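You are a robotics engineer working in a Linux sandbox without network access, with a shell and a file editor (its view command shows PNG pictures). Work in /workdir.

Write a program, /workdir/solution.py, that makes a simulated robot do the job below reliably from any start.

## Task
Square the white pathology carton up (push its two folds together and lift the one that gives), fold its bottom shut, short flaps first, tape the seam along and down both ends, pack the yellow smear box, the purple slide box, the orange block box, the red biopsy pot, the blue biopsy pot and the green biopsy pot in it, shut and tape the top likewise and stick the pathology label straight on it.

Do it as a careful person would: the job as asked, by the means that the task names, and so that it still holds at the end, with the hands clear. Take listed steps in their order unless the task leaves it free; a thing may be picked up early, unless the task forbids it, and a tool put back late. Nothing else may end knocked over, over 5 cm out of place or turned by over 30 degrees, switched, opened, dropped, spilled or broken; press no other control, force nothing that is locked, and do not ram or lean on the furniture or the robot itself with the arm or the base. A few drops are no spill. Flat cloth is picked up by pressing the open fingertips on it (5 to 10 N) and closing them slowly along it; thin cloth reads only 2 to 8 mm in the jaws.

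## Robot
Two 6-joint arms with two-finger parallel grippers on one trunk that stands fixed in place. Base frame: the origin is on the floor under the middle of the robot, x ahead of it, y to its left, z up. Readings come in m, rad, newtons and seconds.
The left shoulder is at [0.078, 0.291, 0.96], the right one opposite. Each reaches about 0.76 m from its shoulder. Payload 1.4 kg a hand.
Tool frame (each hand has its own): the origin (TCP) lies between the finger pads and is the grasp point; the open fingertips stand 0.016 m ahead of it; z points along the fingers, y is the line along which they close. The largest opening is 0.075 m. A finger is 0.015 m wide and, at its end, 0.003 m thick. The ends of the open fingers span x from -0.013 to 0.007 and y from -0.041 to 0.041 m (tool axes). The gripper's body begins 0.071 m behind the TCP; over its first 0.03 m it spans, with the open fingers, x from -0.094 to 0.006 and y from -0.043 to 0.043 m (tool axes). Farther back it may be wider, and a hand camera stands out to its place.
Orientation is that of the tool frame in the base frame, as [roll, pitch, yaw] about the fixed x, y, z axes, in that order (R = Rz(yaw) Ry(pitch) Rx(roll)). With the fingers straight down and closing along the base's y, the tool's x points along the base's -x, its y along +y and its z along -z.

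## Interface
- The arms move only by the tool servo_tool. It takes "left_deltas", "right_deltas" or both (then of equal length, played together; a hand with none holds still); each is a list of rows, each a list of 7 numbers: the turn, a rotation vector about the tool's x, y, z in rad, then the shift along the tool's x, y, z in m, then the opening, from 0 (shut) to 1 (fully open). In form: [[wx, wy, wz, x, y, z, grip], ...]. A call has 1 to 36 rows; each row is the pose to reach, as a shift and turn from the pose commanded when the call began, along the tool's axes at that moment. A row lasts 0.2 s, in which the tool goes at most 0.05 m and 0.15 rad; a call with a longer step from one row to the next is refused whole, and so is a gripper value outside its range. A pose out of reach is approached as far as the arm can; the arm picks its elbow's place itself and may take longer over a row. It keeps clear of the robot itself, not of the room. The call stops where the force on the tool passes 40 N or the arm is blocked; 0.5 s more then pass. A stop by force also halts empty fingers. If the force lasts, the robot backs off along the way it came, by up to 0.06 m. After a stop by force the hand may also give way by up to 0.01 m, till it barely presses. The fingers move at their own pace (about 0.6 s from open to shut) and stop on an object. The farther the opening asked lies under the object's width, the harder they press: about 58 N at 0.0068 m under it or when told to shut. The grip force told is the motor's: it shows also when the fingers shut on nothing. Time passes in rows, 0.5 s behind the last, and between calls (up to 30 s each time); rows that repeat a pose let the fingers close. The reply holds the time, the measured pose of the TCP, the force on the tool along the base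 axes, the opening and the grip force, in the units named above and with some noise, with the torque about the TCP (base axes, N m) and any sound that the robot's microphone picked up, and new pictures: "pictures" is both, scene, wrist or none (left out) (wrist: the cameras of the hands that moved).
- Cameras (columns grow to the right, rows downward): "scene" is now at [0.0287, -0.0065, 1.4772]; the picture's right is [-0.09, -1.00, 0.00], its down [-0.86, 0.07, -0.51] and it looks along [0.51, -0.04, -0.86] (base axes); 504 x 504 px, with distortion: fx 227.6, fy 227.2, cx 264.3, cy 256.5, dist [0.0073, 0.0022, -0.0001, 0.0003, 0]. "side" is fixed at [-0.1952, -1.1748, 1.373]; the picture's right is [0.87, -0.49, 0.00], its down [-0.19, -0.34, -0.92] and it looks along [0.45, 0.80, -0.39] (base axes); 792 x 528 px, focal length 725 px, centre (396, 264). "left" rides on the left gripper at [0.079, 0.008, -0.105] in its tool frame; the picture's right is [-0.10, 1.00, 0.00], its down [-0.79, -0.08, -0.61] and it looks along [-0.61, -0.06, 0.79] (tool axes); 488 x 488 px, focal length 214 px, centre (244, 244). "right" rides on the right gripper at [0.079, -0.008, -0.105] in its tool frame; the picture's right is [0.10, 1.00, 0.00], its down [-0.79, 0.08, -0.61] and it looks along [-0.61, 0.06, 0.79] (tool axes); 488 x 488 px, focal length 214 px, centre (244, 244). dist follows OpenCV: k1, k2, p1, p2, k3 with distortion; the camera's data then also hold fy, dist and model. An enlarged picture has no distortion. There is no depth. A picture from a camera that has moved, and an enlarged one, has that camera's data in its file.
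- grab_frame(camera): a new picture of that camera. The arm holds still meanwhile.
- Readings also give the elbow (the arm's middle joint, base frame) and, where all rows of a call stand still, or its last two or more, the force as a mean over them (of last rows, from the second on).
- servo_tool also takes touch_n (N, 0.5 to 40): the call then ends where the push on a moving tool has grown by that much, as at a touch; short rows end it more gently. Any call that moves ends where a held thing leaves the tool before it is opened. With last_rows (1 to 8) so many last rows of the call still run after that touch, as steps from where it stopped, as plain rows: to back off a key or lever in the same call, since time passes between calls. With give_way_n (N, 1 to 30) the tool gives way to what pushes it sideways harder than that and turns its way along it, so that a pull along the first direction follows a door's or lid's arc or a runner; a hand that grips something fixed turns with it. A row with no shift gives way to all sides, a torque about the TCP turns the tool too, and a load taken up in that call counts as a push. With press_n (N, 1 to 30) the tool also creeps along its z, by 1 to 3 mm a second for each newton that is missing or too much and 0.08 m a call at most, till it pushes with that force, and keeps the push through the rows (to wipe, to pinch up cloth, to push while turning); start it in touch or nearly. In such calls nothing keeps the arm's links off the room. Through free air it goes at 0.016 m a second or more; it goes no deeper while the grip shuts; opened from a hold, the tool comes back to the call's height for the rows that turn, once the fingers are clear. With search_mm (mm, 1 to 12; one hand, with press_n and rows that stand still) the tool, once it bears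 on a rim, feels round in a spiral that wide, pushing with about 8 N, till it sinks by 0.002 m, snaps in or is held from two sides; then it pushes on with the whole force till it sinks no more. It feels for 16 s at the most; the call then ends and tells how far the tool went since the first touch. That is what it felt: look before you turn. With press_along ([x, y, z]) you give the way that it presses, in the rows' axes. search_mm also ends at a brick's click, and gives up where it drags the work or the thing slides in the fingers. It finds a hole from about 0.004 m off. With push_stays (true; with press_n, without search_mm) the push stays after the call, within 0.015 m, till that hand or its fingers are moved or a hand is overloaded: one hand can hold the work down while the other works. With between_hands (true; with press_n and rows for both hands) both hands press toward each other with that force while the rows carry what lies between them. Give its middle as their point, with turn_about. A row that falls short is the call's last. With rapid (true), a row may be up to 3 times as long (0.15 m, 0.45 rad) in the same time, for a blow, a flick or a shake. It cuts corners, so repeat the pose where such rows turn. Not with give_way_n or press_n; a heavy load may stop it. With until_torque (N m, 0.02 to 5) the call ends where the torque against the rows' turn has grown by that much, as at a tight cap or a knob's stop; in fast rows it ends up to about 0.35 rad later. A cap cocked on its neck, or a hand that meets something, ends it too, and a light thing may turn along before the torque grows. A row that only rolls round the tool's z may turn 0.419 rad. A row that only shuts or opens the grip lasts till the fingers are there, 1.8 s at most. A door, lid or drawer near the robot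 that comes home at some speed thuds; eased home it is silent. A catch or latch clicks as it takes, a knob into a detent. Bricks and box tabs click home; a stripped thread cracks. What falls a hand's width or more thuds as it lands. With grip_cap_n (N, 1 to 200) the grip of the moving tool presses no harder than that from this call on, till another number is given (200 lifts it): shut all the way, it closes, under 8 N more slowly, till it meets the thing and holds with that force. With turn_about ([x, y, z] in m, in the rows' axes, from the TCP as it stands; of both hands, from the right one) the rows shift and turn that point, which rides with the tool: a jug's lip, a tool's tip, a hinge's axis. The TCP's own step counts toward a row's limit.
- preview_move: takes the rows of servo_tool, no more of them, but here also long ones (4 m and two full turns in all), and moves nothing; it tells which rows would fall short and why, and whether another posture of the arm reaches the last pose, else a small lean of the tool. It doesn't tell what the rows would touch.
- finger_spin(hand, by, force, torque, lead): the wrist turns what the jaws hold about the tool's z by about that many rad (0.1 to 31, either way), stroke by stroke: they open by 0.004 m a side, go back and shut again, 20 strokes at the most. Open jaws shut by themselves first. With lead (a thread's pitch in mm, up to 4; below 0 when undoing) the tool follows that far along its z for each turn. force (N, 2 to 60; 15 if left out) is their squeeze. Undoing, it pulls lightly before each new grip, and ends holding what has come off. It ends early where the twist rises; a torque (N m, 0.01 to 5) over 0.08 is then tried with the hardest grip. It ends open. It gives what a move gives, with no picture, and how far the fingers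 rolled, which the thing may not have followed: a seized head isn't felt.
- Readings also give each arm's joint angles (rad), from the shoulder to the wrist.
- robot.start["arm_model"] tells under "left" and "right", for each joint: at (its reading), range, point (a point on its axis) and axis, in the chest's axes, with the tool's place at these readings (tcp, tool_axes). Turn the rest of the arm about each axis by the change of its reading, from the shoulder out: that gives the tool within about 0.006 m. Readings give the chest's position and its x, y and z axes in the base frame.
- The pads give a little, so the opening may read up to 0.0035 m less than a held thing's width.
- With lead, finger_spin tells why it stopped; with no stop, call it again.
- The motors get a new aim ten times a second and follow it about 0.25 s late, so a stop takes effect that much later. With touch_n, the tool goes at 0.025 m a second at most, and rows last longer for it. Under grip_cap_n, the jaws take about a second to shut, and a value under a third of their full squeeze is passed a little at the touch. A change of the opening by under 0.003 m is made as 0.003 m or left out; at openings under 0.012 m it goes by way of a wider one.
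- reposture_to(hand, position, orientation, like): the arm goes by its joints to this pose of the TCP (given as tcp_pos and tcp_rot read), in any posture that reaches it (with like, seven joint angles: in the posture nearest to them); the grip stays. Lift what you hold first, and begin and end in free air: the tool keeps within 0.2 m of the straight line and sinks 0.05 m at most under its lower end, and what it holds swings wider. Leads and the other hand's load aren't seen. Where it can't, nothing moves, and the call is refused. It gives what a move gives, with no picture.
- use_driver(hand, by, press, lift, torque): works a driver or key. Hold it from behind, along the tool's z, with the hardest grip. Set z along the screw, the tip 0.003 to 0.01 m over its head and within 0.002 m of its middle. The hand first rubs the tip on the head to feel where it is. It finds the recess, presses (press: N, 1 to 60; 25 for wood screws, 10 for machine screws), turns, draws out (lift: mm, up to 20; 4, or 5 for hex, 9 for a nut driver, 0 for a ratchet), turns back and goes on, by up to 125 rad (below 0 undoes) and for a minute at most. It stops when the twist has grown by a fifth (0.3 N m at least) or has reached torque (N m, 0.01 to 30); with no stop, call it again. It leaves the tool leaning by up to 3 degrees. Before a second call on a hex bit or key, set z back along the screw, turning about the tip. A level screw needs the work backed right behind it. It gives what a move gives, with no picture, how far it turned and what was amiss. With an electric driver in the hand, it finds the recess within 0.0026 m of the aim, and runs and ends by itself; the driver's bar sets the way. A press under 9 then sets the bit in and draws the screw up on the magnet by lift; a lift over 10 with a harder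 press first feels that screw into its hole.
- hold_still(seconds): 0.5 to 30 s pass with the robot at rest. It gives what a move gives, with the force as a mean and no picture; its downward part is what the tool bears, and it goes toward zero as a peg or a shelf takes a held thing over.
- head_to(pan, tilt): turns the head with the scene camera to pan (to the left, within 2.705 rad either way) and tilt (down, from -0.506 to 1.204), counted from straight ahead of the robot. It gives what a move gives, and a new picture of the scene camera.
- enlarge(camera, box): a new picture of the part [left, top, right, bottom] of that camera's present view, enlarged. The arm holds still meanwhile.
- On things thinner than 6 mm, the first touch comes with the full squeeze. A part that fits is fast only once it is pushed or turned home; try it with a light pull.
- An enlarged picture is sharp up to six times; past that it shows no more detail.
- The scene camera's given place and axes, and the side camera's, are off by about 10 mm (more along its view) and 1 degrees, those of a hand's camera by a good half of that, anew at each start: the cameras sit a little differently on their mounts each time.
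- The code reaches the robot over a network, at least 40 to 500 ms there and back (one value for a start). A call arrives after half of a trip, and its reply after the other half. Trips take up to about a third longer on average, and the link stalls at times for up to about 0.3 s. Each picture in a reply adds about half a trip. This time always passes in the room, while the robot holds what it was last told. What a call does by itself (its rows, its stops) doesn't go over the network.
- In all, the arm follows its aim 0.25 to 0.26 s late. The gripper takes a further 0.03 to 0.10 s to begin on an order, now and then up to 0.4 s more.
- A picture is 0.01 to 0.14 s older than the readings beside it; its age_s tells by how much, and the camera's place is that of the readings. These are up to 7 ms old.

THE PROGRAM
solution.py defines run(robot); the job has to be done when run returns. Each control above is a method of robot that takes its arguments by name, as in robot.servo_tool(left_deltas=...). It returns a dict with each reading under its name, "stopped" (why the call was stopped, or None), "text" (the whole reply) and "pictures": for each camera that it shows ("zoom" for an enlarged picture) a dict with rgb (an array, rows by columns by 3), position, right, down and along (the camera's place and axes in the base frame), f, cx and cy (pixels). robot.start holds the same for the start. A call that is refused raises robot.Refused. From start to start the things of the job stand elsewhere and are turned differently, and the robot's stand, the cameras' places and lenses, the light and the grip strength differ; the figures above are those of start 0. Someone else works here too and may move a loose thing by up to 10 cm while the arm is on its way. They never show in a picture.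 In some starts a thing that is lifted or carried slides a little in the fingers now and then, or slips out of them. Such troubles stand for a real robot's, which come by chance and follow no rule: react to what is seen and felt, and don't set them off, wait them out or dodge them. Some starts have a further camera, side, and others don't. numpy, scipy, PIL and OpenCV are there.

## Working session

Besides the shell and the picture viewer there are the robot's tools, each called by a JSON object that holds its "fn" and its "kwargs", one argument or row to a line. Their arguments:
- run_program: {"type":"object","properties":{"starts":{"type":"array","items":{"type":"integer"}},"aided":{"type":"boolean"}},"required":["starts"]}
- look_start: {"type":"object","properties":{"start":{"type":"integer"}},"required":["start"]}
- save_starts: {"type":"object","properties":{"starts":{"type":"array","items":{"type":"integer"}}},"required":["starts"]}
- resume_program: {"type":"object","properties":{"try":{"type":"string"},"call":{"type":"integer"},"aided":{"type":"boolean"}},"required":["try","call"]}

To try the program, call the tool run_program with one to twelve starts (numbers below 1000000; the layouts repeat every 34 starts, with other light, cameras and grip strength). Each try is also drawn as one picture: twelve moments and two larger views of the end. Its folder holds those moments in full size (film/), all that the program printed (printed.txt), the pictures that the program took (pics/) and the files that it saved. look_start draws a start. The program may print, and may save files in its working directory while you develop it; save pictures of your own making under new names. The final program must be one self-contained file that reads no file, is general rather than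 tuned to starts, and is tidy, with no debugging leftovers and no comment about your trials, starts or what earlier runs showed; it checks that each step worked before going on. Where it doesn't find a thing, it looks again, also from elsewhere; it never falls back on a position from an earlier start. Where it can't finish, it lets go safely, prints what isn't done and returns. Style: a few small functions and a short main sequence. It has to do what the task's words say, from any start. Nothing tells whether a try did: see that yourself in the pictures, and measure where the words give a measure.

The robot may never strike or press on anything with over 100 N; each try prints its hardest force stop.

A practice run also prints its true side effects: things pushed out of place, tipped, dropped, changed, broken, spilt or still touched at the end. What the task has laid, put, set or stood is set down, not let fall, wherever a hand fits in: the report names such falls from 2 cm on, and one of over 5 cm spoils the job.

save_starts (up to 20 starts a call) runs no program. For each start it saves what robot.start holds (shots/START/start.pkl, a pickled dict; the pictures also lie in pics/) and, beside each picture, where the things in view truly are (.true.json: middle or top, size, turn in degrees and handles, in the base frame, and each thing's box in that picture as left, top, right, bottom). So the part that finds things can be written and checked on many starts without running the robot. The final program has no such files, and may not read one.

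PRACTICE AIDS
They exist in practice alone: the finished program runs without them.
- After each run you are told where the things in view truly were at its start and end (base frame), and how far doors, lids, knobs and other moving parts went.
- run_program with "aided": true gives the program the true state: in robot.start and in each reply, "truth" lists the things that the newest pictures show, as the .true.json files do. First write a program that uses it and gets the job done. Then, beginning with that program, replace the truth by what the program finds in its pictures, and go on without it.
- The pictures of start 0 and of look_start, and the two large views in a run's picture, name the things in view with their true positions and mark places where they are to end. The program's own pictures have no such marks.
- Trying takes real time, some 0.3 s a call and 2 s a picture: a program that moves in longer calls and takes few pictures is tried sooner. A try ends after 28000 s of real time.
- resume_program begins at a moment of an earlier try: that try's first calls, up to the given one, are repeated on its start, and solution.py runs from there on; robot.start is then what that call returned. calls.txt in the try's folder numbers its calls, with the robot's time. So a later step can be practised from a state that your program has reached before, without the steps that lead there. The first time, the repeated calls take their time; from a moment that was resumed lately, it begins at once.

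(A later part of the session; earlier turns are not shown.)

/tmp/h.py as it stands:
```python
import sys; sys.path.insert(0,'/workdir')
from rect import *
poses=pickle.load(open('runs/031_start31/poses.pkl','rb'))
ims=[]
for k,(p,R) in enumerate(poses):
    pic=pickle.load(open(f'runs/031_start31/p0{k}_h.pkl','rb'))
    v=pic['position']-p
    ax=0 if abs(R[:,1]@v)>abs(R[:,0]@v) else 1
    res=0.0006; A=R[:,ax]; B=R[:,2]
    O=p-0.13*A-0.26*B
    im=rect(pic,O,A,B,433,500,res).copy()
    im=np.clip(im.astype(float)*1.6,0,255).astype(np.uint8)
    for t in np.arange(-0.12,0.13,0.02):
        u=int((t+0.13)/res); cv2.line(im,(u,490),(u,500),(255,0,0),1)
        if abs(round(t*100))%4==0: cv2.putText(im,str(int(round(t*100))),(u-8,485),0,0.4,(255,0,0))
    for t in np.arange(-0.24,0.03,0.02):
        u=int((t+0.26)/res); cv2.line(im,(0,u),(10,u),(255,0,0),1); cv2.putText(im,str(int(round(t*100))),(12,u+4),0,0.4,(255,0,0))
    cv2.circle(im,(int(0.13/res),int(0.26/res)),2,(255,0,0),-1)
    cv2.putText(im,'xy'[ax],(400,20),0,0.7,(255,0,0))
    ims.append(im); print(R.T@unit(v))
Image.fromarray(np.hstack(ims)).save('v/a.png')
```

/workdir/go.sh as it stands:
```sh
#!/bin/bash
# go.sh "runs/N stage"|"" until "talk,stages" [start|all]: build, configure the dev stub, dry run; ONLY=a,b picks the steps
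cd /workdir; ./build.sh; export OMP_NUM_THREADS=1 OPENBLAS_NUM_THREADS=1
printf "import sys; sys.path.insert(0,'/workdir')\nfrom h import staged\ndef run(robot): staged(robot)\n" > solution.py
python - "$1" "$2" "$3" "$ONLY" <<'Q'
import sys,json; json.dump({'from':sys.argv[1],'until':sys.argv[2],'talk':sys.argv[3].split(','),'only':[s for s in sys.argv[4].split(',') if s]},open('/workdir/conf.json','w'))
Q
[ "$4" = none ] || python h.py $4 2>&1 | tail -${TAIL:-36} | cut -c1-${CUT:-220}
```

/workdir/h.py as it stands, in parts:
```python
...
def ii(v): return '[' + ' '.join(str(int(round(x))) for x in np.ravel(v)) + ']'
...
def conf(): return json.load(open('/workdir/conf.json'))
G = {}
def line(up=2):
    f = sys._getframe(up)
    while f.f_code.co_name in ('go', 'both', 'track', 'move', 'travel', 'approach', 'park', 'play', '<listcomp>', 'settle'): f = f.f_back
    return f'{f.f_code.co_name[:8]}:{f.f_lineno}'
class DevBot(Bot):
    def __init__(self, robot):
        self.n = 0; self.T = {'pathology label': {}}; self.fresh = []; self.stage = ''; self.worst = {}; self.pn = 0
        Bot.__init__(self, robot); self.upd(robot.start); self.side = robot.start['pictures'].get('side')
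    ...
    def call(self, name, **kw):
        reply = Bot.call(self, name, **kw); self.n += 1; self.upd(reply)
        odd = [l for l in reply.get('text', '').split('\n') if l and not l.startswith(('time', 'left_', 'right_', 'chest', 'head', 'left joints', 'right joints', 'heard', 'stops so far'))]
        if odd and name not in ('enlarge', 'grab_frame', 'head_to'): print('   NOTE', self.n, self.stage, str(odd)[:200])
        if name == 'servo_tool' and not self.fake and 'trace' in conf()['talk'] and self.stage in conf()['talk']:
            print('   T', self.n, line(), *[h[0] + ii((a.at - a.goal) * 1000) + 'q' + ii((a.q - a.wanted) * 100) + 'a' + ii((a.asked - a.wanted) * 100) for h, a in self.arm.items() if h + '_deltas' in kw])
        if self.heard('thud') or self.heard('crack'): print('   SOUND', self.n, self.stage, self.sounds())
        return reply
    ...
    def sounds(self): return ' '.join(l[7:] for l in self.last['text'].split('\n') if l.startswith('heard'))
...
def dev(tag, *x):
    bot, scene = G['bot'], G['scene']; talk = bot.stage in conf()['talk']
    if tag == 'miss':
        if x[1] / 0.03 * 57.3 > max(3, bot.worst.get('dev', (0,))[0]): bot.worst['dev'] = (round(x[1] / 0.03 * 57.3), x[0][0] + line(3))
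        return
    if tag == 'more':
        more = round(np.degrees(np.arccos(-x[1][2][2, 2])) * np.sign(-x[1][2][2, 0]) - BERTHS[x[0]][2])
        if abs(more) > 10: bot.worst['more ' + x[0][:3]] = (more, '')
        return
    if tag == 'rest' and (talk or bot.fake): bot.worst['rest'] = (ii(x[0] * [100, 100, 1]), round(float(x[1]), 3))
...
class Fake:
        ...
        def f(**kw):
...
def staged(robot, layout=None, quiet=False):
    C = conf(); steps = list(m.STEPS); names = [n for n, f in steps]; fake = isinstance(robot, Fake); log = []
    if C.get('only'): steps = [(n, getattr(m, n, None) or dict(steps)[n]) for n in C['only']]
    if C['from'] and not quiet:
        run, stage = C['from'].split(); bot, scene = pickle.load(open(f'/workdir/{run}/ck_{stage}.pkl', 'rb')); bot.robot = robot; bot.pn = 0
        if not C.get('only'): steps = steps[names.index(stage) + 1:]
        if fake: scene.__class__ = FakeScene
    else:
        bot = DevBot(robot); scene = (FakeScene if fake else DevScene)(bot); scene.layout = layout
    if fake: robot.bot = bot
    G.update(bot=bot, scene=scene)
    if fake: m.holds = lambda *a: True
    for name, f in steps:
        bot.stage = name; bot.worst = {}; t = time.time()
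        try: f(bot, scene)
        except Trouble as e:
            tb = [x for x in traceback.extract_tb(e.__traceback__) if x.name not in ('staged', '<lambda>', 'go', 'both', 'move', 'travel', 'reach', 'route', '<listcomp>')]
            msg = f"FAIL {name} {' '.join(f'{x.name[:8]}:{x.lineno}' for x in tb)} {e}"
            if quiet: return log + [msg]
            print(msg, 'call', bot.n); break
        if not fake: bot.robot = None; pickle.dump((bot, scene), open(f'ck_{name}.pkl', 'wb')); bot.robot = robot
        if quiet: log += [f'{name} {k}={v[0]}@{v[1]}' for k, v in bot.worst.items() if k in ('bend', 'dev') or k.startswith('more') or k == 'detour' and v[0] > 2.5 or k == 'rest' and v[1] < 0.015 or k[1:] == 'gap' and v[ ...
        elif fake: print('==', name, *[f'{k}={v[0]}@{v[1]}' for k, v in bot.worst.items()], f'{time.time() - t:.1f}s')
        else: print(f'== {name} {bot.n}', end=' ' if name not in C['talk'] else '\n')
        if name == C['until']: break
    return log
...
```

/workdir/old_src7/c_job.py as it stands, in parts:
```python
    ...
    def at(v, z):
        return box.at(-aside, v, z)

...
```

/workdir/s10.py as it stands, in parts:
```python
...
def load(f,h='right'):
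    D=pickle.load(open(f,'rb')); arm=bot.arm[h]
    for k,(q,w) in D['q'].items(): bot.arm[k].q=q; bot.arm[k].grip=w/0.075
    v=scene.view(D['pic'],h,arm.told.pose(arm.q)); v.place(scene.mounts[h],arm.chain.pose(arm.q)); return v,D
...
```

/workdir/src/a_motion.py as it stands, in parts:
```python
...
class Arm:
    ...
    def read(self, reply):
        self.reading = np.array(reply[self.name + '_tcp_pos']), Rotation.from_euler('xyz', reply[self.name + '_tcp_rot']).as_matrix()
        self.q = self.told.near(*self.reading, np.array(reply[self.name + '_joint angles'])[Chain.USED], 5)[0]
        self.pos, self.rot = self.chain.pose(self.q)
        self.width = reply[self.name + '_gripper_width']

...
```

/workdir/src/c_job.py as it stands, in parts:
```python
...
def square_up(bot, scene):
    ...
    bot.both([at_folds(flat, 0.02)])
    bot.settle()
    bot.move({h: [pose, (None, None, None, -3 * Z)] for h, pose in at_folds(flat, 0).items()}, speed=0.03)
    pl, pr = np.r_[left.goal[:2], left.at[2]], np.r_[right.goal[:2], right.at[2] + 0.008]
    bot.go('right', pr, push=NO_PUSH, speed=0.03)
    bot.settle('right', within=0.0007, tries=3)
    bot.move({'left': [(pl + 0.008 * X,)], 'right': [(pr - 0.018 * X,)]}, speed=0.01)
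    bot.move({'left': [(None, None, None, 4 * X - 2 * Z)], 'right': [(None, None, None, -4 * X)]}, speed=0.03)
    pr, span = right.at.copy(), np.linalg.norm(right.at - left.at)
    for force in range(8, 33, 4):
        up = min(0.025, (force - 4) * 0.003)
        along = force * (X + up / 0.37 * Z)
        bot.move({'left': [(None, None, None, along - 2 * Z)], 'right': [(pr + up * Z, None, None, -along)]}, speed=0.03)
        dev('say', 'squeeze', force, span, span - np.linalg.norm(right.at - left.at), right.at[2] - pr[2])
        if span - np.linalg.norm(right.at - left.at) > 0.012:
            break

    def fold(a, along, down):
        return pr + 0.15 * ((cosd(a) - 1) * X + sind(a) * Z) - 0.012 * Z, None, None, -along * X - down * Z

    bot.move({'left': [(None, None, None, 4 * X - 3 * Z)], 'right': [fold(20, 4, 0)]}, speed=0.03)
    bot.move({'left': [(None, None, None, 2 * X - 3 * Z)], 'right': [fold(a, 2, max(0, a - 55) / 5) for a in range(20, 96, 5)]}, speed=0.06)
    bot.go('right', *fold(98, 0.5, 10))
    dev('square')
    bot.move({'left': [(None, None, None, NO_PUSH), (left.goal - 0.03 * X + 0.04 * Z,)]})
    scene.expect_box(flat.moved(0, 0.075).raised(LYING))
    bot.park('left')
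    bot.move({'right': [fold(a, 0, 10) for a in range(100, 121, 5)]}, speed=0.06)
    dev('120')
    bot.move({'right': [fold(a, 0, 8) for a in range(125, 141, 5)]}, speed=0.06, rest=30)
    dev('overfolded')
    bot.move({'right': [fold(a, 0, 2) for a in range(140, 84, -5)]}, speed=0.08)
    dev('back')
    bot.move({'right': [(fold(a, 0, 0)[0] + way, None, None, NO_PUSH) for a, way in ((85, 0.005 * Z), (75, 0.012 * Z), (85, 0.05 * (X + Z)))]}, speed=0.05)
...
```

View /workdir/v/a.png

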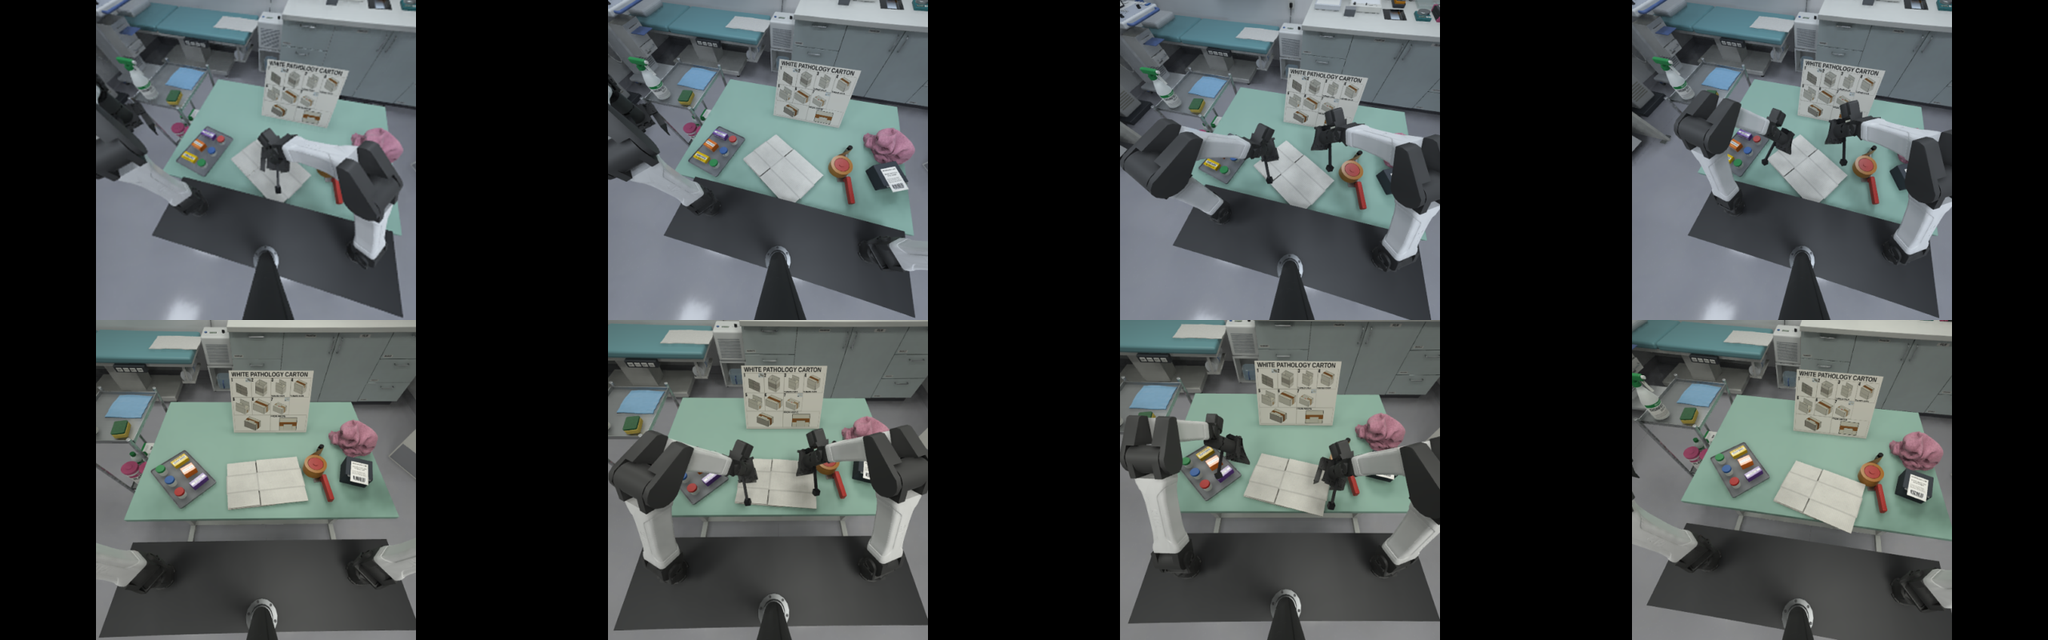

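```bash
cd /workdir && python - <<'Q'
p='h.py'; s=open(p).read()
s=s.replace("G = {}\n","""G = {}
import builtins
def print(*a, loud=False, **k):
    if 'bot' in G and not G['bot'].fake or G.get('live'):
        with open('log.txt', 'a') as f: builtins.print(*a, file=f, **k)
        if not loud: return
    builtins.print(*a, **k)
def talks(stage): t = conf()['talk']; return stage in t or 'all' in t
""")
s=s.replace("""        if name == 'servo_tool' and not self.fake and 'trace' in conf()['talk'] and self.stage in conf()['talk']:
            print('   T', self.n, line(), *[h[0] + ii((a.at - a.goal) * 1000) + 'q' + ii((a.q - a.wanted) * 100) + 'a' + ii((a.asked - a.wanted) * 100) for h, a in self.arm.items() if h + '_deltas' in kw])
""","""        if name == 'servo_tool' and not self.fake:
            with open('trace.txt', 'a') as f:
                builtins.print(self.n, self.stage, line(), *[h[0] + ii(a.at * 1000) + 'e' + ii((a.at - a.goal) * 1000) + 'F' + ii(a.push) + f'w{a.width * 1000:.0f} q' + ii(a.q * 100) + ii((a.q - a.wanted) * 100) for h, a in self.arm.items() if h + '_deltas' in kw], self.sounds(), file=f)
""")
s=s.replace("print('   NOTE', self.n, self.stage, str(odd)[:200])","print('   NOTE', self.n, self.stage, str(odd)[:200], loud=True)")
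s=s.replace("print('   SOUND', self.n, self.stage, self.sounds())","print('   SOUND', self.n, self.stage, self.sounds(), loud=True)")
s=s.replace("talk = bot.stage in conf()['talk']","talk = talks(bot.stage)")
s=s.replace("print(msg, 'call', bot.n); break","print(msg, 'call', bot.n, loud=True); break")
s=s.replace("else: print(f'== {name} {bot.n}', end=' ' if name not in C['talk'] else '\\n')","else: print(f'\\n== {name} {bot.n}')")
s=s.replace("    if fake: robot.bot = bot\n","    if fake: robot.bot = bot\n    else: G['live'] = True\n")
s=s.replace("while f.f_code.co_name in ('go',","while f.f_code.co_name in ('call', 'go',")
open(p,'w').write(s)
p='src/c_job.py'; s=open(p).read()
s=s.replace("""    pr, span = right.at.copy(), np.linalg.norm(right.at - left.at)
""","""    pr, span = right.at.copy(), np.linalg.norm(right.at - left.at)
    dev('peek', 'touchR', right.at, 0.08, 'side')
    dev('peek', 'touchL', left.at, 0.08, 'side')
    dev('peek', 'R', right.at, 0.08, 'right')
    dev('peek', 'L', left.at, 0.08, 'left')
""")
s=s.replace("""        if span - np.linalg.norm(right.at - left.at) > 0.012:
""","""        dev('peek', 'sq', flat.top, 0.5, 'side')
        if span - np.linalg.norm(right.at - left.at) > 0.012:
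""")
s=s.replace("""    dev('square')
""","""    dev('square')
    dev('say', str(bot.T['C left wall']))
""")
open(p,'w').write(s)
Q
sed -i "s/self.T = {'pathology label': {}}/self.T = {'pathology label': {}, 'C left wall': {}}/" h.py
for n in $(seq 0 33); do python - <<Q
import pickle; s=pickle.load(open('shots/$n/start.pkl','rb'))
if 'side' in s['pictures']: print($n, end=' ')
Q
done; echo; NOROUTE=1 ./go.sh "" square "slide,square" 26
```

```text
0 1 2 3 4 5 6 7 8 9 10 11 12 13 14 15 16 17 18 19 20 21 22 23 24 25 26 27 28 29 30 31 32 33 
== survey 2.2s
== slide lgap=0.012@slide_fl:1076 lslack=0.308@slide_fl:1076 rgap=-0.003@slide_fl:1075 rslack=0.741@slide_fl:1075 0.3s
== square lgap=0.009@square_u:1123 lslack=0.486@square_u:1119 rgap=-0.004@square_u:1095 rslack=0.536@square_u:1128 0.3s
```

{"fn": "run_program", "kwargs": {
  "starts": [0,12,26,28,5],
  "aided": true
}}

```text
start 0: the program ran to its end; ended at 240 s after 149 calls; force stops 0; side effects: none; picture: runs/105_start0/film.png
truly, at the start (base frame, m): yellow smear box middle [0.5, 0.395, 0.755], turned -170.0 degrees; white pathology carton inside top [0.472, 0.003, 0.818], turned -83.0 degrees; purple slide box middle [0.525, 0.227, 0.759], turned -169.0 degrees; orange block box middle [0.513, 0.311, 0.761], turned -175.0 degrees; red biopsy pot middle [0.431, 0.213, 0.765], turned -172.0 degrees; blue biopsy pot middle [0.419, 0.297, 0.765], turned -172.0 degrees; green biopsy pot middle [0.406, 0.381, 0.765], turned -172.0 degrees; pathology label middle [0.476, -0.505, 0.815], turned -110.0 degrees; white pathology carton front bottom flap middle [0.428, -0.002, 0.742], turned to 0.0 degrees (shut 90.0, open 0.0); white pathology carton left bottom flap middle [0.428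, 0.033, 0.748], turned to 0.0 degrees (shut 90.0, open 0.0); white pathology carton back bottom flap middle [0.445, -0.151, 0.751], turned to 0.0 degrees (shut 90.0, open 0.0); white pathology carton right bottom flap middle [0.453, -0.185, 0.744], turned to -0.0 degrees (shut 90.0, open 0.0); white pathology carton left wall middle [0.512, 0.043, 0.748], turned to 2.0 degrees (shut 90.0, open 0.0); specimen tray middle [0.473, 0.305, 0.746], turned -172.0 degrees; white pathology carton back wall middle [0.533, -0.141, 0.751], turned to 178.0 degrees (shut 90.0, open 0.0); white pathology carton right wall middle [0.537, -0.176, 0.744], turned to 2.0 degrees (shut 90.0, open 0.0)
truly, at the end (base frame, m): white pathology carton middle [0.456, 0.065, 0.742], turned -87.0 degrees; yellow smear box middle [0.508, 0.407, 0.755], turned -173.0 degrees; white pathology carton inside top [0.411, 0.063, 0.819], turned -87.0 degrees; purple slide box middle [0.522, 0.238, 0.759], turned -172.0 degrees; orange block box middle [0.515, 0.322, 0.761], turned -179.0 degrees; red biopsy pot middle [0.428, 0.231, 0.765], turned -174.0 degrees; blue biopsy pot middle [0.42, 0.315, 0.765], turned -175.0 degrees; green biopsy pot middle [0.413, 0.399, 0.765], turned -175.0 degrees; pathology label middle [0.476, -0.505, 0.815], turned -110.0 degrees; label feeder middle [0.5, -0.514, 0.777], turned -110.0 degrees; specimen tray middle [0.475, 0.319, 0.746], turned -175.0 degrees
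truly, parts that move: white pathology carton front bottom flap turns from 90 (shut) to 0 (open) degrees: 0 at the start, 0 to 0 on the way, -0 at the end; white pathology carton left bottom flap turns from 90 (shut) to 0 (open) degrees: 0 at the start, 0 to 0 on the way, 0 at the end; white pathology carton back bottom flap turns from 90 (shut) to 0 (open) degrees: 0 at the start, 0 to 0.1 on the way, 0.1 at the end; white pathology carton right bottom flap turns from 90 (shut) to 0 (open) degrees: -0 at the start, -0 to -0 on the way, 0 at the end; white pathology carton left wall turns from 90 (shut) to 0 (open) degrees: 2 at the start, 2 to 2 on the way, 2 at the end; white pathology carton back wall turns from 90 (shut) to 0 (open) degrees: 178 at the start, 178 to 178 on the way, 178 at the end; white pathology carton right wall turns from 90 (shut) to 0 (open) degrees: 2 at the start, 2 to 2 on the way, 2 at the end; white pathology carton left top flap turns from 90 (shut) to 0 (open) degrees: 0 at the start, 0 to 0 on the way, 0 at the end

start 12: the program ran to its end; ended at 236 s after 148 calls; force stops 0; side effects: none; picture: runs/105_start12/film.png
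truly, at the start (base frame, m): white pathology carton middle [0.445, 0.148, 0.742], turned -88.0 degrees; yellow smear box middle [0.31, 0.479, 0.755], turned -85.0 degrees; white pathology carton inside top [0.401, 0.147, 0.818], turned -88.0 degrees; purple slide box middle [0.479, 0.49, 0.759], turned -84.0 degrees; orange block box middle [0.395, 0.485, 0.761], turned -91.0 degrees; red biopsy pot middle [0.485, 0.395, 0.765], turned -87.0 degrees; blue biopsy pot middle [0.4, 0.39, 0.765], turned -87.0 degrees; green biopsy pot middle [0.316, 0.385, 0.765], turned -87.0 degrees; pathology label middle [0.4, -0.431, 0.815], turned -73.0 degrees; white pathology carton back bottom flap middle [0.361, -0.004, 0.751], turned to 0.0 degrees (shut 90.0, open 0.0); white pathology carton front bottom flap middle [0.357, 0.146, 0.742], turned to 0.0 degrees (shut 90.0, open 0.0); white pathology carton back wall middle [0.45, -0.002, 0.751], turned to 178.0 degrees (shut 90.0, open 0.0); white pathology carton left bottom flap middle [0.36, 0.181, 0.748], turned to 0.0 degrees (shut 90.0, open 0.0); white pathology carton left wall middle [0.445, 0.183, 0.748], turned to 2.0 degrees (shut 90.0, open 0.0); specimen tray middle [0.397, 0.445, 0.746], turned -87.0 degrees; white pathology carton back top flap middle [0.538, 0.001, 0.751], turned to 0.0 degrees (shut 90.0, open 0.0)
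truly, at the end (base frame, m): white pathology carton middle [0.434, 0.117, 0.742], turned -87.0 degrees; yellow smear box middle [0.31, 0.479, 0.755], turned -85.0 degrees; white pathology carton inside top [0.389, 0.115, 0.818], turned -87.0 degrees; purple slide box middle [0.479, 0.49, 0.759], turned -84.0 degrees; orange block box middle [0.395, 0.485, 0.761], turned -91.0 degrees; red biopsy pot middle [0.485, 0.395, 0.765], turned -87.0 degrees; blue biopsy pot middle [0.4, 0.39, 0.765], turned -87.0 degrees; green biopsy pot middle [0.316, 0.385, 0.765], turned -87.0 degrees; pathology label middle [0.4, -0.431, 0.815], turned -73.0 degrees; white pathology carton left wall middle [0.432, 0.153, 0.748], turned to 2.0 degrees (shut 90.0, open 0.0); white pathology carton left top flap middle [0.517, 0.157, 0.748], turned to 0.0 degrees (shut 90.0, open 0.0); white pathology carton left bottom flap middle [0.347, 0.148, 0.748], turned to 0.0 degrees (shut 90.0, open 0.0); white pathology carton front top flap middle [0.523, 0.122, 0.742], turned to 0.0 degrees (shut 90.0, open 0.0); white pathology carton front bottom flap middle [0.345, 0.113, 0.742], turned to 0.0 degrees (shut 90.0, open 0.0); white pathology carton back wall middle [0.441, -0.032, 0.751], turned to 178.0 degrees (shut 90.0, open 0.0); white pathology carton back top flap middle [0.53, -0.028, 0.751], turned to 0.0 degrees (shut 90.0, open 0.0)
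truly, parts that move: white pathology carton back bottom flap turns from 90 (shut) to 0 (open) degrees: 0 at the start, 0 to 0 on the way, 0 at the end; white pathology carton front bottom flap turns from 90 (shut) to 0 (open) degrees: 0 at the start, 0 to 0 on the way, 0 at the end; white pathology carton back wall turns from 90 (shut) to 0 (open) degrees: 178 at the start, 178 to 178 on the way, 178 at the end; white pathology carton left bottom flap turns from 90 (shut) to 0 (open) degrees: 0 at the start, 0 to 0 on the way, 0 at the end; white pathology carton left wall turns from 90 (shut) to 0 (open) degrees: 2 at the start, 2 to 2 on the way, 2 at the end; white pathology carton back top flap turns from 90 (shut) to 0 (open) degrees: 0 at the start, 0 to 0 on the way, 0 at the end; white pathology carton left top flap turns from 90 (shut) to 0 (open) degrees: 0 at the start, 0 to 0 on the way, 0 at the end; white pathology carton front top flap turns from 90 (shut) to 0 (open) degrees: 0 at the start, 0 to 0 on the way, 0 at the end
   NOTE 145 square ['stopped in row 15 (right hand): the arm was blocked; the commanded pose is now the measured one']
   NOTE 147 square ['right hand out of reach, approached as far as the arm can: row 1 (row 1: joint 3 at its end (1 is at the shoulder); short by 0.006 m and 0.017 rad)']
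FAIL square square_u:1134 park:417 settle:334 a hand is held up call 148

start 26: the program ran to its end; ended at 163 s after 122 calls; force stops 0; side effects: none; picture: runs/105_start26/film.png
truly, at the start (base frame, m): white pathology carton middle [0.395, 0.144, 0.742], turned -123.0 degrees; yellow smear box middle [0.297, 0.521, 0.755], turned -102.0 degrees; white pathology carton inside top [0.358, 0.168, 0.818], turned -123.0 degrees; purple slide box middle [0.462, 0.481, 0.759], turned -101.0 degrees; orange block box middle [0.379, 0.501, 0.761], turned -108.0 degrees; red biopsy pot middle [0.439, 0.389, 0.765], turned -104.0 degrees; blue biopsy pot middle [0.357, 0.409, 0.765], turned -104.0 degrees; green biopsy pot middle [0.274, 0.429, 0.765], turned -104.0 degrees; pathology label middle [0.395, -0.444, 0.815], turned -64.0 degrees; white pathology carton back bottom flap middle [0.239, 0.067, 0.751], turned to 0.0 degrees (shut 90.0, open 0.0); white pathology carton back wall middle [0.313, 0.018, 0.751], turned to 178.0 degrees (shut 90.0, open 0.0); white pathology carton right bottom flap middle [0.223, 0.035, 0.744], turned to -0.0 degrees (shut 90.0, open 0.0); white pathology carton right wall middle [0.294, -0.011, 0.744], turned to 2.0 degrees (shut 90.0, open 0.0); specimen tray middle [0.37, 0.462, 0.746], turned -104.0 degrees; white pathology carton back top flap middle [0.387, -0.03, 0.751], turned to 0.0 degrees (shut 90.0, open 0.0); white pathology carton right top flap middle [0.365, -0.058, 0.744], turned to -0.0 degrees (shut 90.0, open 0.0)
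truly, at the end (base frame, m): yellow smear box middle [0.297, 0.521, 0.755], turned -102.0 degrees; white pathology carton inside top [0.358, 0.168, 0.818], turned -123.0 degrees; purple slide box middle [0.462, 0.481, 0.759], turned -101.0 degrees; orange block box middle [0.379, 0.501, 0.761], turned -108.0 degrees; red biopsy pot middle [0.439, 0.389, 0.765], turned -104.0 degrees; blue biopsy pot middle [0.357, 0.409, 0.765], turned -104.0 degrees; green biopsy pot middle [0.274, 0.429, 0.765], turned -104.0 degrees; pathology label middle [0.395, -0.444, 0.815], turned -64.0 degrees; white pathology carton left wall middle [0.414, 0.173, 0.748], turned to 2.0 degrees (shut 90.0, open 0.0); white pathology carton left bottom flap middle [0.343, 0.22, 0.748], turned to 0.0 degrees (shut 90.0, open 0.0); white pathology carton front bottom flap middle [0.32, 0.192, 0.742], turned to 0.0 degrees (shut 90.0, open 0.0); white pathology carton left top flap middle [0.485, 0.127, 0.748], turned to 0.0 degrees (shut 90.0, open 0.0); white pathology carton back top flap middle [0.387, -0.03, 0.751], turned to 0.0 degrees (shut 90.0, open 0.0); white pathology carton front top flap middle [0.469, 0.095, 0.742], turned to 0.0 degrees (shut 90.0, open 0.0); white pathology carton right top flap middle [0.365, -0.058, 0.744], turned to -0.0 degrees (shut 90.0, open 0.0); white pathology carton back wall middle [0.313, 0.018, 0.751], turned to 178.0 degrees (shut 90.0, open 0.0)
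truly, parts that move: white pathology carton back bottom flap turns from 90 (shut) to 0 (open) degrees: 0 at the start, 0 to 0 on the way, 0 at the end; white pathology carton back wall turns from 90 (shut) to 0 (open) degrees: 178 at the start, 178 to 178 on the way, 178 at the end; white pathology carton right bottom flap turns from 90 (shut) to 0 (open) degrees: -0 at the start, -0 to -0 on the way, -0 at the end; white pathology carton right wall turns from 90 (shut) to 0 (open) degrees: 2 at the start, 2 to 2 on the way, 2 at the end; white pathology carton back top flap turns from 90 (shut) to 0 (open) degrees: 0 at the start, 0 to 0 on the way, 0 at the end; white pathology carton right top flap turns from 90 (shut) to 0 (open) degrees: -0 at the start, -0 to -0 on the way, -0 at the end; white pathology carton front bottom flap turns from 90 (shut) to 0 (open) degrees: 0 at the start, 0 to 0 on the way, 0 at the end; white pathology carton left bottom flap turns from 90 (shut) to 0 (open) degrees: 0 at the start, 0 to 0 on the way, 0 at the end
   NOTE 102 slide ["right hand out of reach, approached as far as the arm can: row 16 (row 16: the arm would meet the robot's body; short by 0.006 m and 0.0 rad)"]
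   NOTE 106 slide ["right hand out of reach, approached as far as the arm can: row 1 (row 1: the arm would meet the robot's body; short by 0.01 m and 0.035 rad)"]
   NOTE 107 slide ["right hand out of reach, approached as far as the arm can: row 1 (row 1: the arm would meet the robot's body; short by 0.012 m and 0.052 rad)"]
   NOTE 108 slide ["right hand out of reach, approached as far as the arm can: row 1 (row 1: the arm would meet the robot's body; short by 0.006 m and 0.017 rad)"]
   NOTE 109 slide ["right hand out of reach, approached as far as the arm can: row 1 (row 1: the arm would meet the robot's body; short by 0.006 m and 0.017 rad)"]
   NOTE 110 slide ["right hand out of reach, approached as far as the arm can: row 1 (row 1: the arm would meet the robot's body; short by 0.007 m and 0.0 rad)"]
FAIL slide slide_fl:1074 approach:1053 settle:334 a hand is held up call 122

start 28: the program ran to its end; ended at 165 s after 126 calls; force stops 0; side effects: none; picture: runs/105_start28/film.png
truly, at the start (base frame, m): white pathology carton middle [0.457, 0.053, 0.742], turned -84.0 degrees; yellow smear box middle [0.582, 0.41, 0.755], turned 136.0 degrees; white pathology carton inside top [0.413, 0.049, 0.818], turned -84.0 degrees; purple slide box middle [0.459, 0.292, 0.759], turned 137.0 degrees; orange block box middle [0.521, 0.351, 0.761], turned 130.0 degrees; red biopsy pot middle [0.394, 0.361, 0.765], turned 134.0 degrees; blue biopsy pot middle [0.455, 0.42, 0.765], turned 134.0 degrees; green biopsy pot middle [0.516, 0.478, 0.765], turned 134.0 degrees; pathology label middle [0.466, -0.449, 0.815], turned -107.0 degrees; white pathology carton back bottom flap middle [0.384, -0.105, 0.751], turned to 0.0 degrees (shut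 90.0, open 0.0); white pathology carton front bottom flap middle [0.369, 0.044, 0.742], turned to 0.0 degrees (shut 90.0, open 0.0); white pathology carton left bottom flap middle [0.369, 0.079, 0.748], turned to 0.0 degrees (shut 90.0, open 0.0); white pathology carton right bottom flap middle [0.392, -0.14, 0.744], turned to -0.0 degrees (shut 90.0, open 0.0); white pathology carton back wall middle [0.472, -0.096, 0.751], turned to 178.0 degrees (shut 90.0, open 0.0); white pathology carton left wall middle [0.454, 0.088, 0.748], turned to 2.0 degrees (shut 90.0, open 0.0); white pathology carton right wall middle [0.476, -0.131, 0.744], turned to 2.0 degrees (shut 90.0, open 0.0)
truly, at the end (base frame, m): white pathology carton middle [0.457, 0.053, 0.742], turned -84.0 degrees; yellow smear box middle [0.582, 0.41, 0.755], turned 136.0 degrees; white pathology carton inside top [0.413, 0.049, 0.818], turned -84.0 degrees; purple slide box middle [0.459, 0.292, 0.759], turned 137.0 degrees; orange block box middle [0.521, 0.351, 0.761], turned 130.0 degrees; red biopsy pot middle [0.394, 0.361, 0.765], turned 134.0 degrees; blue biopsy pot middle [0.455, 0.42, 0.765], turned 134.0 degrees; green biopsy pot middle [0.516, 0.478, 0.765], turned 134.0 degrees; pathology label middle [0.466, -0.449, 0.815], turned -107.0 degrees; label feeder middle [0.49, -0.456, 0.777], turned -107.0 degrees; specimen tray middle [0.493, 0.38, 0.746], turned 134.0 degrees; red tape gun middle [0.498, -0.279, 0.769], turned 6.0 degrees
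truly, parts that move: white pathology carton back bottom flap turns from 90 (shut) to 0 (open) degrees: 0 at the start, 0 to 0 on the way, 0 at the end; white pathology carton front bottom flap turns from 90 (shut) to 0 (open) degrees: 0 at the start, 0 to 0 on the way, 0 at the end; white pathology carton left bottom flap turns from 90 (shut) to 0 (open) degrees: 0 at the start, 0 to 0 on the way, 0 at the end; white pathology carton right bottom flap turns from 90 (shut) to 0 (open) degrees: -0 at the start, -0 to -0 on the way, -0 at the end; white pathology carton back wall turns from 90 (shut) to 0 (open) degrees: 178 at the start, 178 to 178 on the way, 178 at the end; white pathology carton left wall turns from 90 (shut) to 0 (open) degrees: 2 at the start, 2 to 2 on the way, 2 at the end; white pathology carton right wall turns from 90 (shut) to 0 (open) degrees: 2 at the start, 2 to 2 on the way, 2 at the end; white pathology carton left top flap turns from 90 (shut) to 0 (open) degrees: 0 at the start, 0 to 0 on the way, 0 at the end
FAIL survey survey:1679 calibrat:827 the right arm cannot be calibrated call 126

start 5: the program ran to its end; ended at 258 s after 177 calls; force stops 0; side effects: lab carton back is still touched; picture: runs/105_start5/film.png
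truly, at the start (base frame, m): white pathology carton middle [0.45, 0.143, 0.742], turned -74.0 degrees; yellow smear box middle [0.521, 0.558, 0.755], turned 149.0 degrees; white pathology carton inside top [0.407, 0.131, 0.818], turned -74.0 degrees; purple slide box middle [0.428, 0.415, 0.759], turned 150.0 degrees; orange block box middle [0.475, 0.486, 0.761], turned 143.0 degrees; red biopsy pot middle [0.349, 0.467, 0.765], turned 147.0 degrees; blue biopsy pot middle [0.395, 0.538, 0.765], turned 147.0 degrees; green biopsy pot middle [0.441, 0.609, 0.765], turned 147.0 degrees; pathology label middle [0.454, -0.371, 0.815], turned -86.0 degrees; white pathology carton back bottom flap middle [0.405, -0.025, 0.751], turned to 0.0 degrees (shut 90.0, open 0.0); white pathology carton right bottom flap middle [0.418, -0.058, 0.744], turned to -0.0 degrees (shut 90.0, open 0.0); white pathology carton front bottom flap middle [0.364, 0.119, 0.742], turned to 0.0 degrees (shut 90.0, open 0.0); white pathology carton left bottom flap middle [0.358, 0.154, 0.748], turned to 0.0 degrees (shut 90.0, open 0.0); white pathology carton back wall middle [0.49, -0.001, 0.751], turned to 178.0 degrees (shut 90.0, open 0.0); white pathology carton left wall middle [0.44, 0.177, 0.748], turned to 2.0 degrees (shut 90.0, open 0.0); specimen tray middle [0.441, 0.508, 0.746], turned 147.0 degrees
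truly, at the end (base frame, m): white pathology carton middle [0.447, 0.185, 0.742], turned -83.0 degrees; yellow smear box middle [0.521, 0.558, 0.755], turned 149.0 degrees; white pathology carton inside top [0.403, 0.18, 0.818], turned -83.0 degrees; purple slide box middle [0.428, 0.415, 0.759], turned 150.0 degrees; orange block box middle [0.475, 0.486, 0.761], turned 143.0 degrees; red biopsy pot middle [0.349, 0.467, 0.765], turned 147.0 degrees; blue biopsy pot middle [0.395, 0.538, 0.765], turned 147.0 degrees; green biopsy pot middle [0.441, 0.609, 0.765], turned 147.0 degrees; pathology label middle [0.454, -0.371, 0.815], turned -86.0 degrees; white pathology carton back wall middle [0.446, 0.193, 0.895], turned to 87.0 degrees (shut 90.0, open 0.0); white pathology carton back bottom flap middle [0.358, 0.183, 0.895], turned to 0.0 degrees (shut 90.0, open 0.0); white pathology carton back top flap middle [0.534, 0.203, 0.895], turned to 0.0 degrees (shut 90.0, open 0.0); white pathology carton right wall middle [0.459, 0.078, 0.819], turned to 93.0 degrees (shut 90.0, open 0.0); white pathology carton left wall middle [0.434, 0.3, 0.818], turned to 93.0 degrees (shut 90.0, open 0.0); white pathology carton right bottom flap middle [0.375, 0.068, 0.818], turned to -0.0 degrees (shut 90.0, open 0.0); white pathology carton left bottom flap middle [0.349, 0.291, 0.818], turned to 0.0 degrees (shut 90.0, open 0.0)
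truly, parts that move: white pathology carton back bottom flap turns from 90 (shut) to 0 (open) degrees: 0 at the start, 0 to 0 on the way, 0 at the end; white pathology carton right bottom flap turns from 90 (shut) to 0 (open) degrees: -0 at the start, -0 to -0 on the way, -0 at the end; white pathology carton front bottom flap turns from 90 (shut) to 0 (open) degrees: 0 at the start, 0 to 0.1 on the way, 0.1 at the end; white pathology carton left bottom flap turns from 90 (shut) to 0 (open) degrees: 0 at the start, 0 to 0 on the way, 0 at the end; white pathology carton back wall turns from 90 (shut) to 0 (open) degrees: 178 at the start, 45 to 178 on the way, 87 at the end; white pathology carton left wall turns from 90 (shut) to 0 (open) degrees: 2 at the start, 2 to 135 on the way, 93 at the end; white pathology carton left top flap turns from 90 (shut) to 0 (open) degrees: 0 at the start, 0 to 0 on the way, 0 at the end; white pathology carton front top flap turns from 90 (shut) to 0 (open) degrees: 0 at the start, 0 to 0 on the way, 0 at the end
   NOTE 174 square ['stopped in row 15 (right hand): the arm was blocked (hand on something outside); the commanded pose is now the measured one']
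   NOTE 176 square ['right hand out of reach, approached as far as the arm can: row 1 (row 1: joint 3 at its end (1 is at the shoulder); short by 0.011 m and 0.017 rad)']
FAIL square square_u:1134 park:417 settle:334 a hand is held up call 177
```

```bash
cd /workdir && for s in 0 12 5; do echo "#### $s"; grep -v '^$' runs/105_start$s/log.txt | cut -c1-260 | sed -n '/== survey/,$p' | grep -v NOTE; done; echo; head -30 runs/105_start28/log.txt | cut -c1-300; grep square runs/105_start0/trace.txt | sed 's/ q\[[^]]*\]\[[^]]*\]//g' | cut -c1-170 | head -30
```

```text
#### 0
== survey 88
   fit 11 flat car 0.98/127 [525 -67 7] 
   fit 12 flat car 0.98/127 [525 -67 7] 
   fit 13 flat car 0.95/96 [526 -67 7] 
   fit 14 flat car 0.85/75 [463 -52 1] 
== slide 106
   fit 15 flat car 0.90/79 [463 -52 1] 
   fit 16 flat car 0.98/123 [462 -52 1] 
   17 touchR l[-3 -7 -1]   18 touchL l[-3 -7 -1]   19 R l[-3 -7 -1]   20 L l[-3 -7 -1]   squeeze 8 0.344 0.038 0.014
   21 sq l[-9 -22 5]   22 square  bbf=0 bw=178 fbf=-0 ftf=-0 lbf=0 ltf=0 lw=2 [0.456, 0.065, 0.742] -87.0 0 l[-4 -8 -1] r[-22 -16 -28]
   {'name': 'white pathology carton left wall', 'centre': [0.454, 0.1, 0.748], 'moves': 'turns', 'axis': [-1.0, -0.05, 0.0], 'pivot': [0.458, 0.025, 0.749], 'now': 2.0, 'shut_open': [90.0, 0.0]}
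   23 120  bbf=0 bw=178 fbf=-0 ftf=-0 lbf=0 ltf=0 lw=2 [0.456, 0.065, 0.742] -87.0 0 l[1 1 -6] r[-20 -22 -30]
   24 overfolded  bbf=0 bw=178 fbf=-0 ftf=-0 lbf=0 ltf=0 lw=2 [0.456, 0.065, 0.742] -87.0 0 l[2 2 -5] r[-17 -21 -25]
   25 back  bbf=0 btf=0 bw=178 fbf=-0 lw=2 rbf=0 rw=2 [0.456, 0.065, 0.742] -87.0 0 l[2 2 -4] r[-4 -6 -9]
   26 left  bbf=0 btf=0 bw=178 fbf=-0 ftf=-0 rbf=0 rw=2 [0.456, 0.065, 0.742] -87.0 0 l[2 2 -4]
== square 149
#### 12
== survey 88
   fit 11 flat car 0.90/132 [448 75 2] 
   fit 12 flat car 0.90/132 [448 75 2] 
   fit 13 flat car 0.86/95 [448 75 2] 
   fit 14 flat car 0.87/77 [438 60 1] 
== slide 106
   fit 15 flat car 0.82/80 [438 60 1] 
   fit 16 flat car 0.89/118 [437 60 2] 
   17 touchR l[-2 -1 1]   18 touchL l[-2 -1 1]   19 R l[-2 -1 1]   20 L l[-2 -1 1]   squeeze 8 0.344 0.063 0.026
   21 sq l[-8 -21 7]   22 square  bw=178 fbf=0 ftf=0 lbf=0 ltf=0 lw=2 [0.434, 0.117, 0.742] -87.0 0 l[-7 -9 1] r[-15 -15 -28]
   {'name': 'white pathology carton left wall', 'centre': [0.432, 0.153, 0.748], 'moves': 'turns', 'axis': [-1.0, -0.05, 0.0], 'pivot': [0.436, 0.078, 0.749], 'now': 2.0, 'shut_open': [90.0, 0.0]}
   23 120  bbf=0 bw=178 fbf=0 ftf=0 lbf=0 ltf=0 lw=2 [0.434, 0.117, 0.742] -87.0 0 r[-12 -18 -31]
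   24 overfolded  bbf=0 bw=178 fbf=0 ftf=0 lbf=0 ltf=0 lw=2 [0.434, 0.117, 0.742] -87.0 0 r[-12 -21 -27]
   25 back  btf=0 bw=178 fbf=0 ftf=0 lbf=0 ltf=0 lw=2 [0.434, 0.117, 0.742] -87.0 0
   26 left  btf=0 bw=178 fbf=0 ftf=0 lbf=0 ltf=0 lw=2 [0.434, 0.117, 0.742] -87.0 0 r[4 129 -72]
FAIL square square_u:1134 park:417 settle:334 a hand is held up call 148
#### 5
== survey 90
   fit 11 flat car 0.98/132 [470 70 16] 
   fit 12 flat car 0.98/132 [470 70 16] 
   fit 13 flat car 0.96/96 [470 70 16] 
   fit 14 flat car 0.97/88 [451 93 10] 
   fit 15 flat car 0.97/91 [451 93 10] 
   fit 16 flat car 0.96/96 [451 93 10] 
   fit 17 flat car 0.97/90 [442 100 6] 
== slide 125
   fit 18 flat car 0.97/90 [442 100 6] 
   fit 19 flat car 0.98/115 [442 99 6] 
   20 touchR l[-5 4 1]   21 touchL l[-5 4 1]   22 R l[-5 4 1]   23 L l[-5 4 1]   squeeze 8 0.373 0.002 0.008
   24 sq l[-1 2 2]   squeeze 12 0.373 0.005 0.018
   25 sq l[-1 0 2]   squeeze 16 0.373 0.008 0.02
   26 sq l[-1 -1 2]   squeeze 20 0.373 0.011 0.022
   27 sq l[-1 -2 2]   squeeze 24 0.373 0.015 0.025
   28 sq l[-2 -4 3]   29 square  bbf=0 btf=0 bw=82 lbf=0 ltf=0 lw=98 rw=98 [0.435, 0.177, 0.743] -85.0 1 l[2 7 1] r[1 -3 5]
   {'name': 'white pathology carton left wall', 'centre': [0.423, 0.298, 0.821], 'moves': 'turns', 'axis': [-1.0, -0.09, 0.0], 'pivot': [0.423, 0.306, 0.895], 'now': 98.0, 'shut_open': [90.0, 0.0]}
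   30 120  bbf=0 btf=0 bw=53 fbf=0 rbf=-0 rtf=0 rw=127 [0.434, 0.177, 0.742] -84.0 0 l[-2 -1 -4] r[-5 7 2]
   31 overfolded  bbf=0 btf=0 bw=45 lw=135 rbf=-0 rtf=0 rw=135 [0.436, 0.161, 0.742] -84.0 0 l[-2 0 -3] r[0 -20 19]
   32 back  bbf=0 btf=0 bw=87 lbf=0 lw=93 rbf=-0 rw=93 [0.447, 0.185, 0.742] -83.0 0
   33 left  bbf=0 btf=0 bw=87 lbf=0 lw=93 rbf=-0 rw=93 [0.447, 0.185, 0.742] -83.0 0 r[3 149 -34]
FAIL square square_u:1134 park:417 settle:334 a hand is held up call 177

[l 0.68 [2 -6 -2] [-4 -2 2 13 3 -35 10 5 -1]] [r 0.53 [-9 -1 1] [4 17 -25 43 33 -25 0 4 1]] [r 0.49 [-9 -3 1] [0 19 -30 49 32 -25 -4 3 -1]] [r 0.53 [-9 0 1] [4 19 -28 46 34 -23 0 3 -1]] FAIL survey survey:1679 calibrat:827 the right arm cannot be calibrated call 126
109 square square_u:1091 l[435 42 787]e[-6 -5 -2]F[0 0 0]w0 
110 square square_u:1091 l[462 136 801]e[1 -7 8]F[0 0 0]w0 
111 square square_u:1091 r[466 -248 789]e[0 -2 -1]F[0 0 0]w75 
114 square square_u:1091 l[459 134 799]e[1 -8 6]F[0 0 0]w0 
115 square square_u:1091 r[464 -248 788]e[-1 -3 -2]F[0 0 0]w75 
116 square square_u:1091 l[457 142 794]e[-1 -1 1]F[0 0 0]w0 r[465 -246 789]e[-1 -1 -1]F[0 0 0]w75 
117 square square_u:1091 l[457 143 793]e[-1 0 0]F[0 0 0]w0 r[465 -245 789]e[-1 0 -1]F[0 0 0]w75 
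118 square square_u:1093 l[455 143 761]e[-3 1 -2]F[0 0 0]w0 r[462 -245 758]e[-4 1 -2]F[0 0 0]w75 
119 square square_u:1094 l[462 142 765]e[4 0 2]F[0 0 0]w0 r[467 -245 760]e[2 0 0]F[0 0 0]w75 
120 square square_u:1094 l[457 143 763]e[-1 0 0]F[0 0 0]w0 r[466 -244 759]e[1 1 -1]F[0 0 0]w75 
121 square square_u:1095 l[460 139 751]e[2 -4 8]F[0 0 -3]w0 r[465 -245 742]e[0 0 2]F[0 0 -3]w75 
122 square square_u:1097 r[463 -245 744]e[-2 0 -6]F[0 0 0]w75 
123 square square_u:1098 r[466 -245 750]e[0 0 0]F[0 0 0]w75 
124 square square_u:1098 r[465 -244 751]e[0 2 1]F[0 0 0]w75 
125 square square_u:1098 r[465 -247 750]e[-1 -1 0]F[0 0 0]w75 
126 square square_u:1099 l[460 136 750]e[2 2 -1]F[0 0 -3]w0 r[464 -233 751]e[-1 -6 0]F[0 0 0]w75 
127 square square_u:1100 l[455 128 751]e[-3 -7 -1]F[0 -4 -2]w0 r[466 -216 753]e[1 11 3]F[0 4 0]w75 
132 square square_u:1109 l[449 113 756]e[-9 -22 5]F[0 -8 -2]w0 r[467 -192 767]e[1 24 2]F[0 8 0]w75 
134 square square_u:1118 l[451 119 753]e[-7 -15 2]F[0 -4 -3]w0 r[467 -188 795]e[1 19 3]F[0 4 0]w75 
135 square square_u:1119 l[454 127 750]e[-5 -8 -1]F[0 -2 -3]w0 r[446 -56 872]e[-16 -3 -18]F[0 2 -8]w75 
136 square square_u:1120 r[440 -61 861]e[-22 -16 -28]F[0 0 -10]w75 
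138 square square_u:1123 l[457 166 786]e[-1 2 -5]F[0 0 0]w0 
139 square square_u:1125 l[256 572 977]e[2 2 -7]F[0 0 0]w0 
140 square square_u:1126 r[441 -14 841]e[-20 -22 -30]F[0 0 -10]w75 
142 square square_u:1128 r[444 27 812]e[-17 -21 -25]F[0 0 -8]w75 
143 square square_u:1128 r[444 28 812]e[-17 -21 -25]F[0 0 -8]w75 
145 square square_u:1130 r[459 -85 881]e[-4 -6 -9]F[0 0 -2]w75 
147 square square_u:1132 r[464 -131 938]e[0 -1 -2]F[0 0 0]w75 
149 square square_u:1134 r[218 -596 982]e[-2 -3 -2]F[0 0 0]w75 
```

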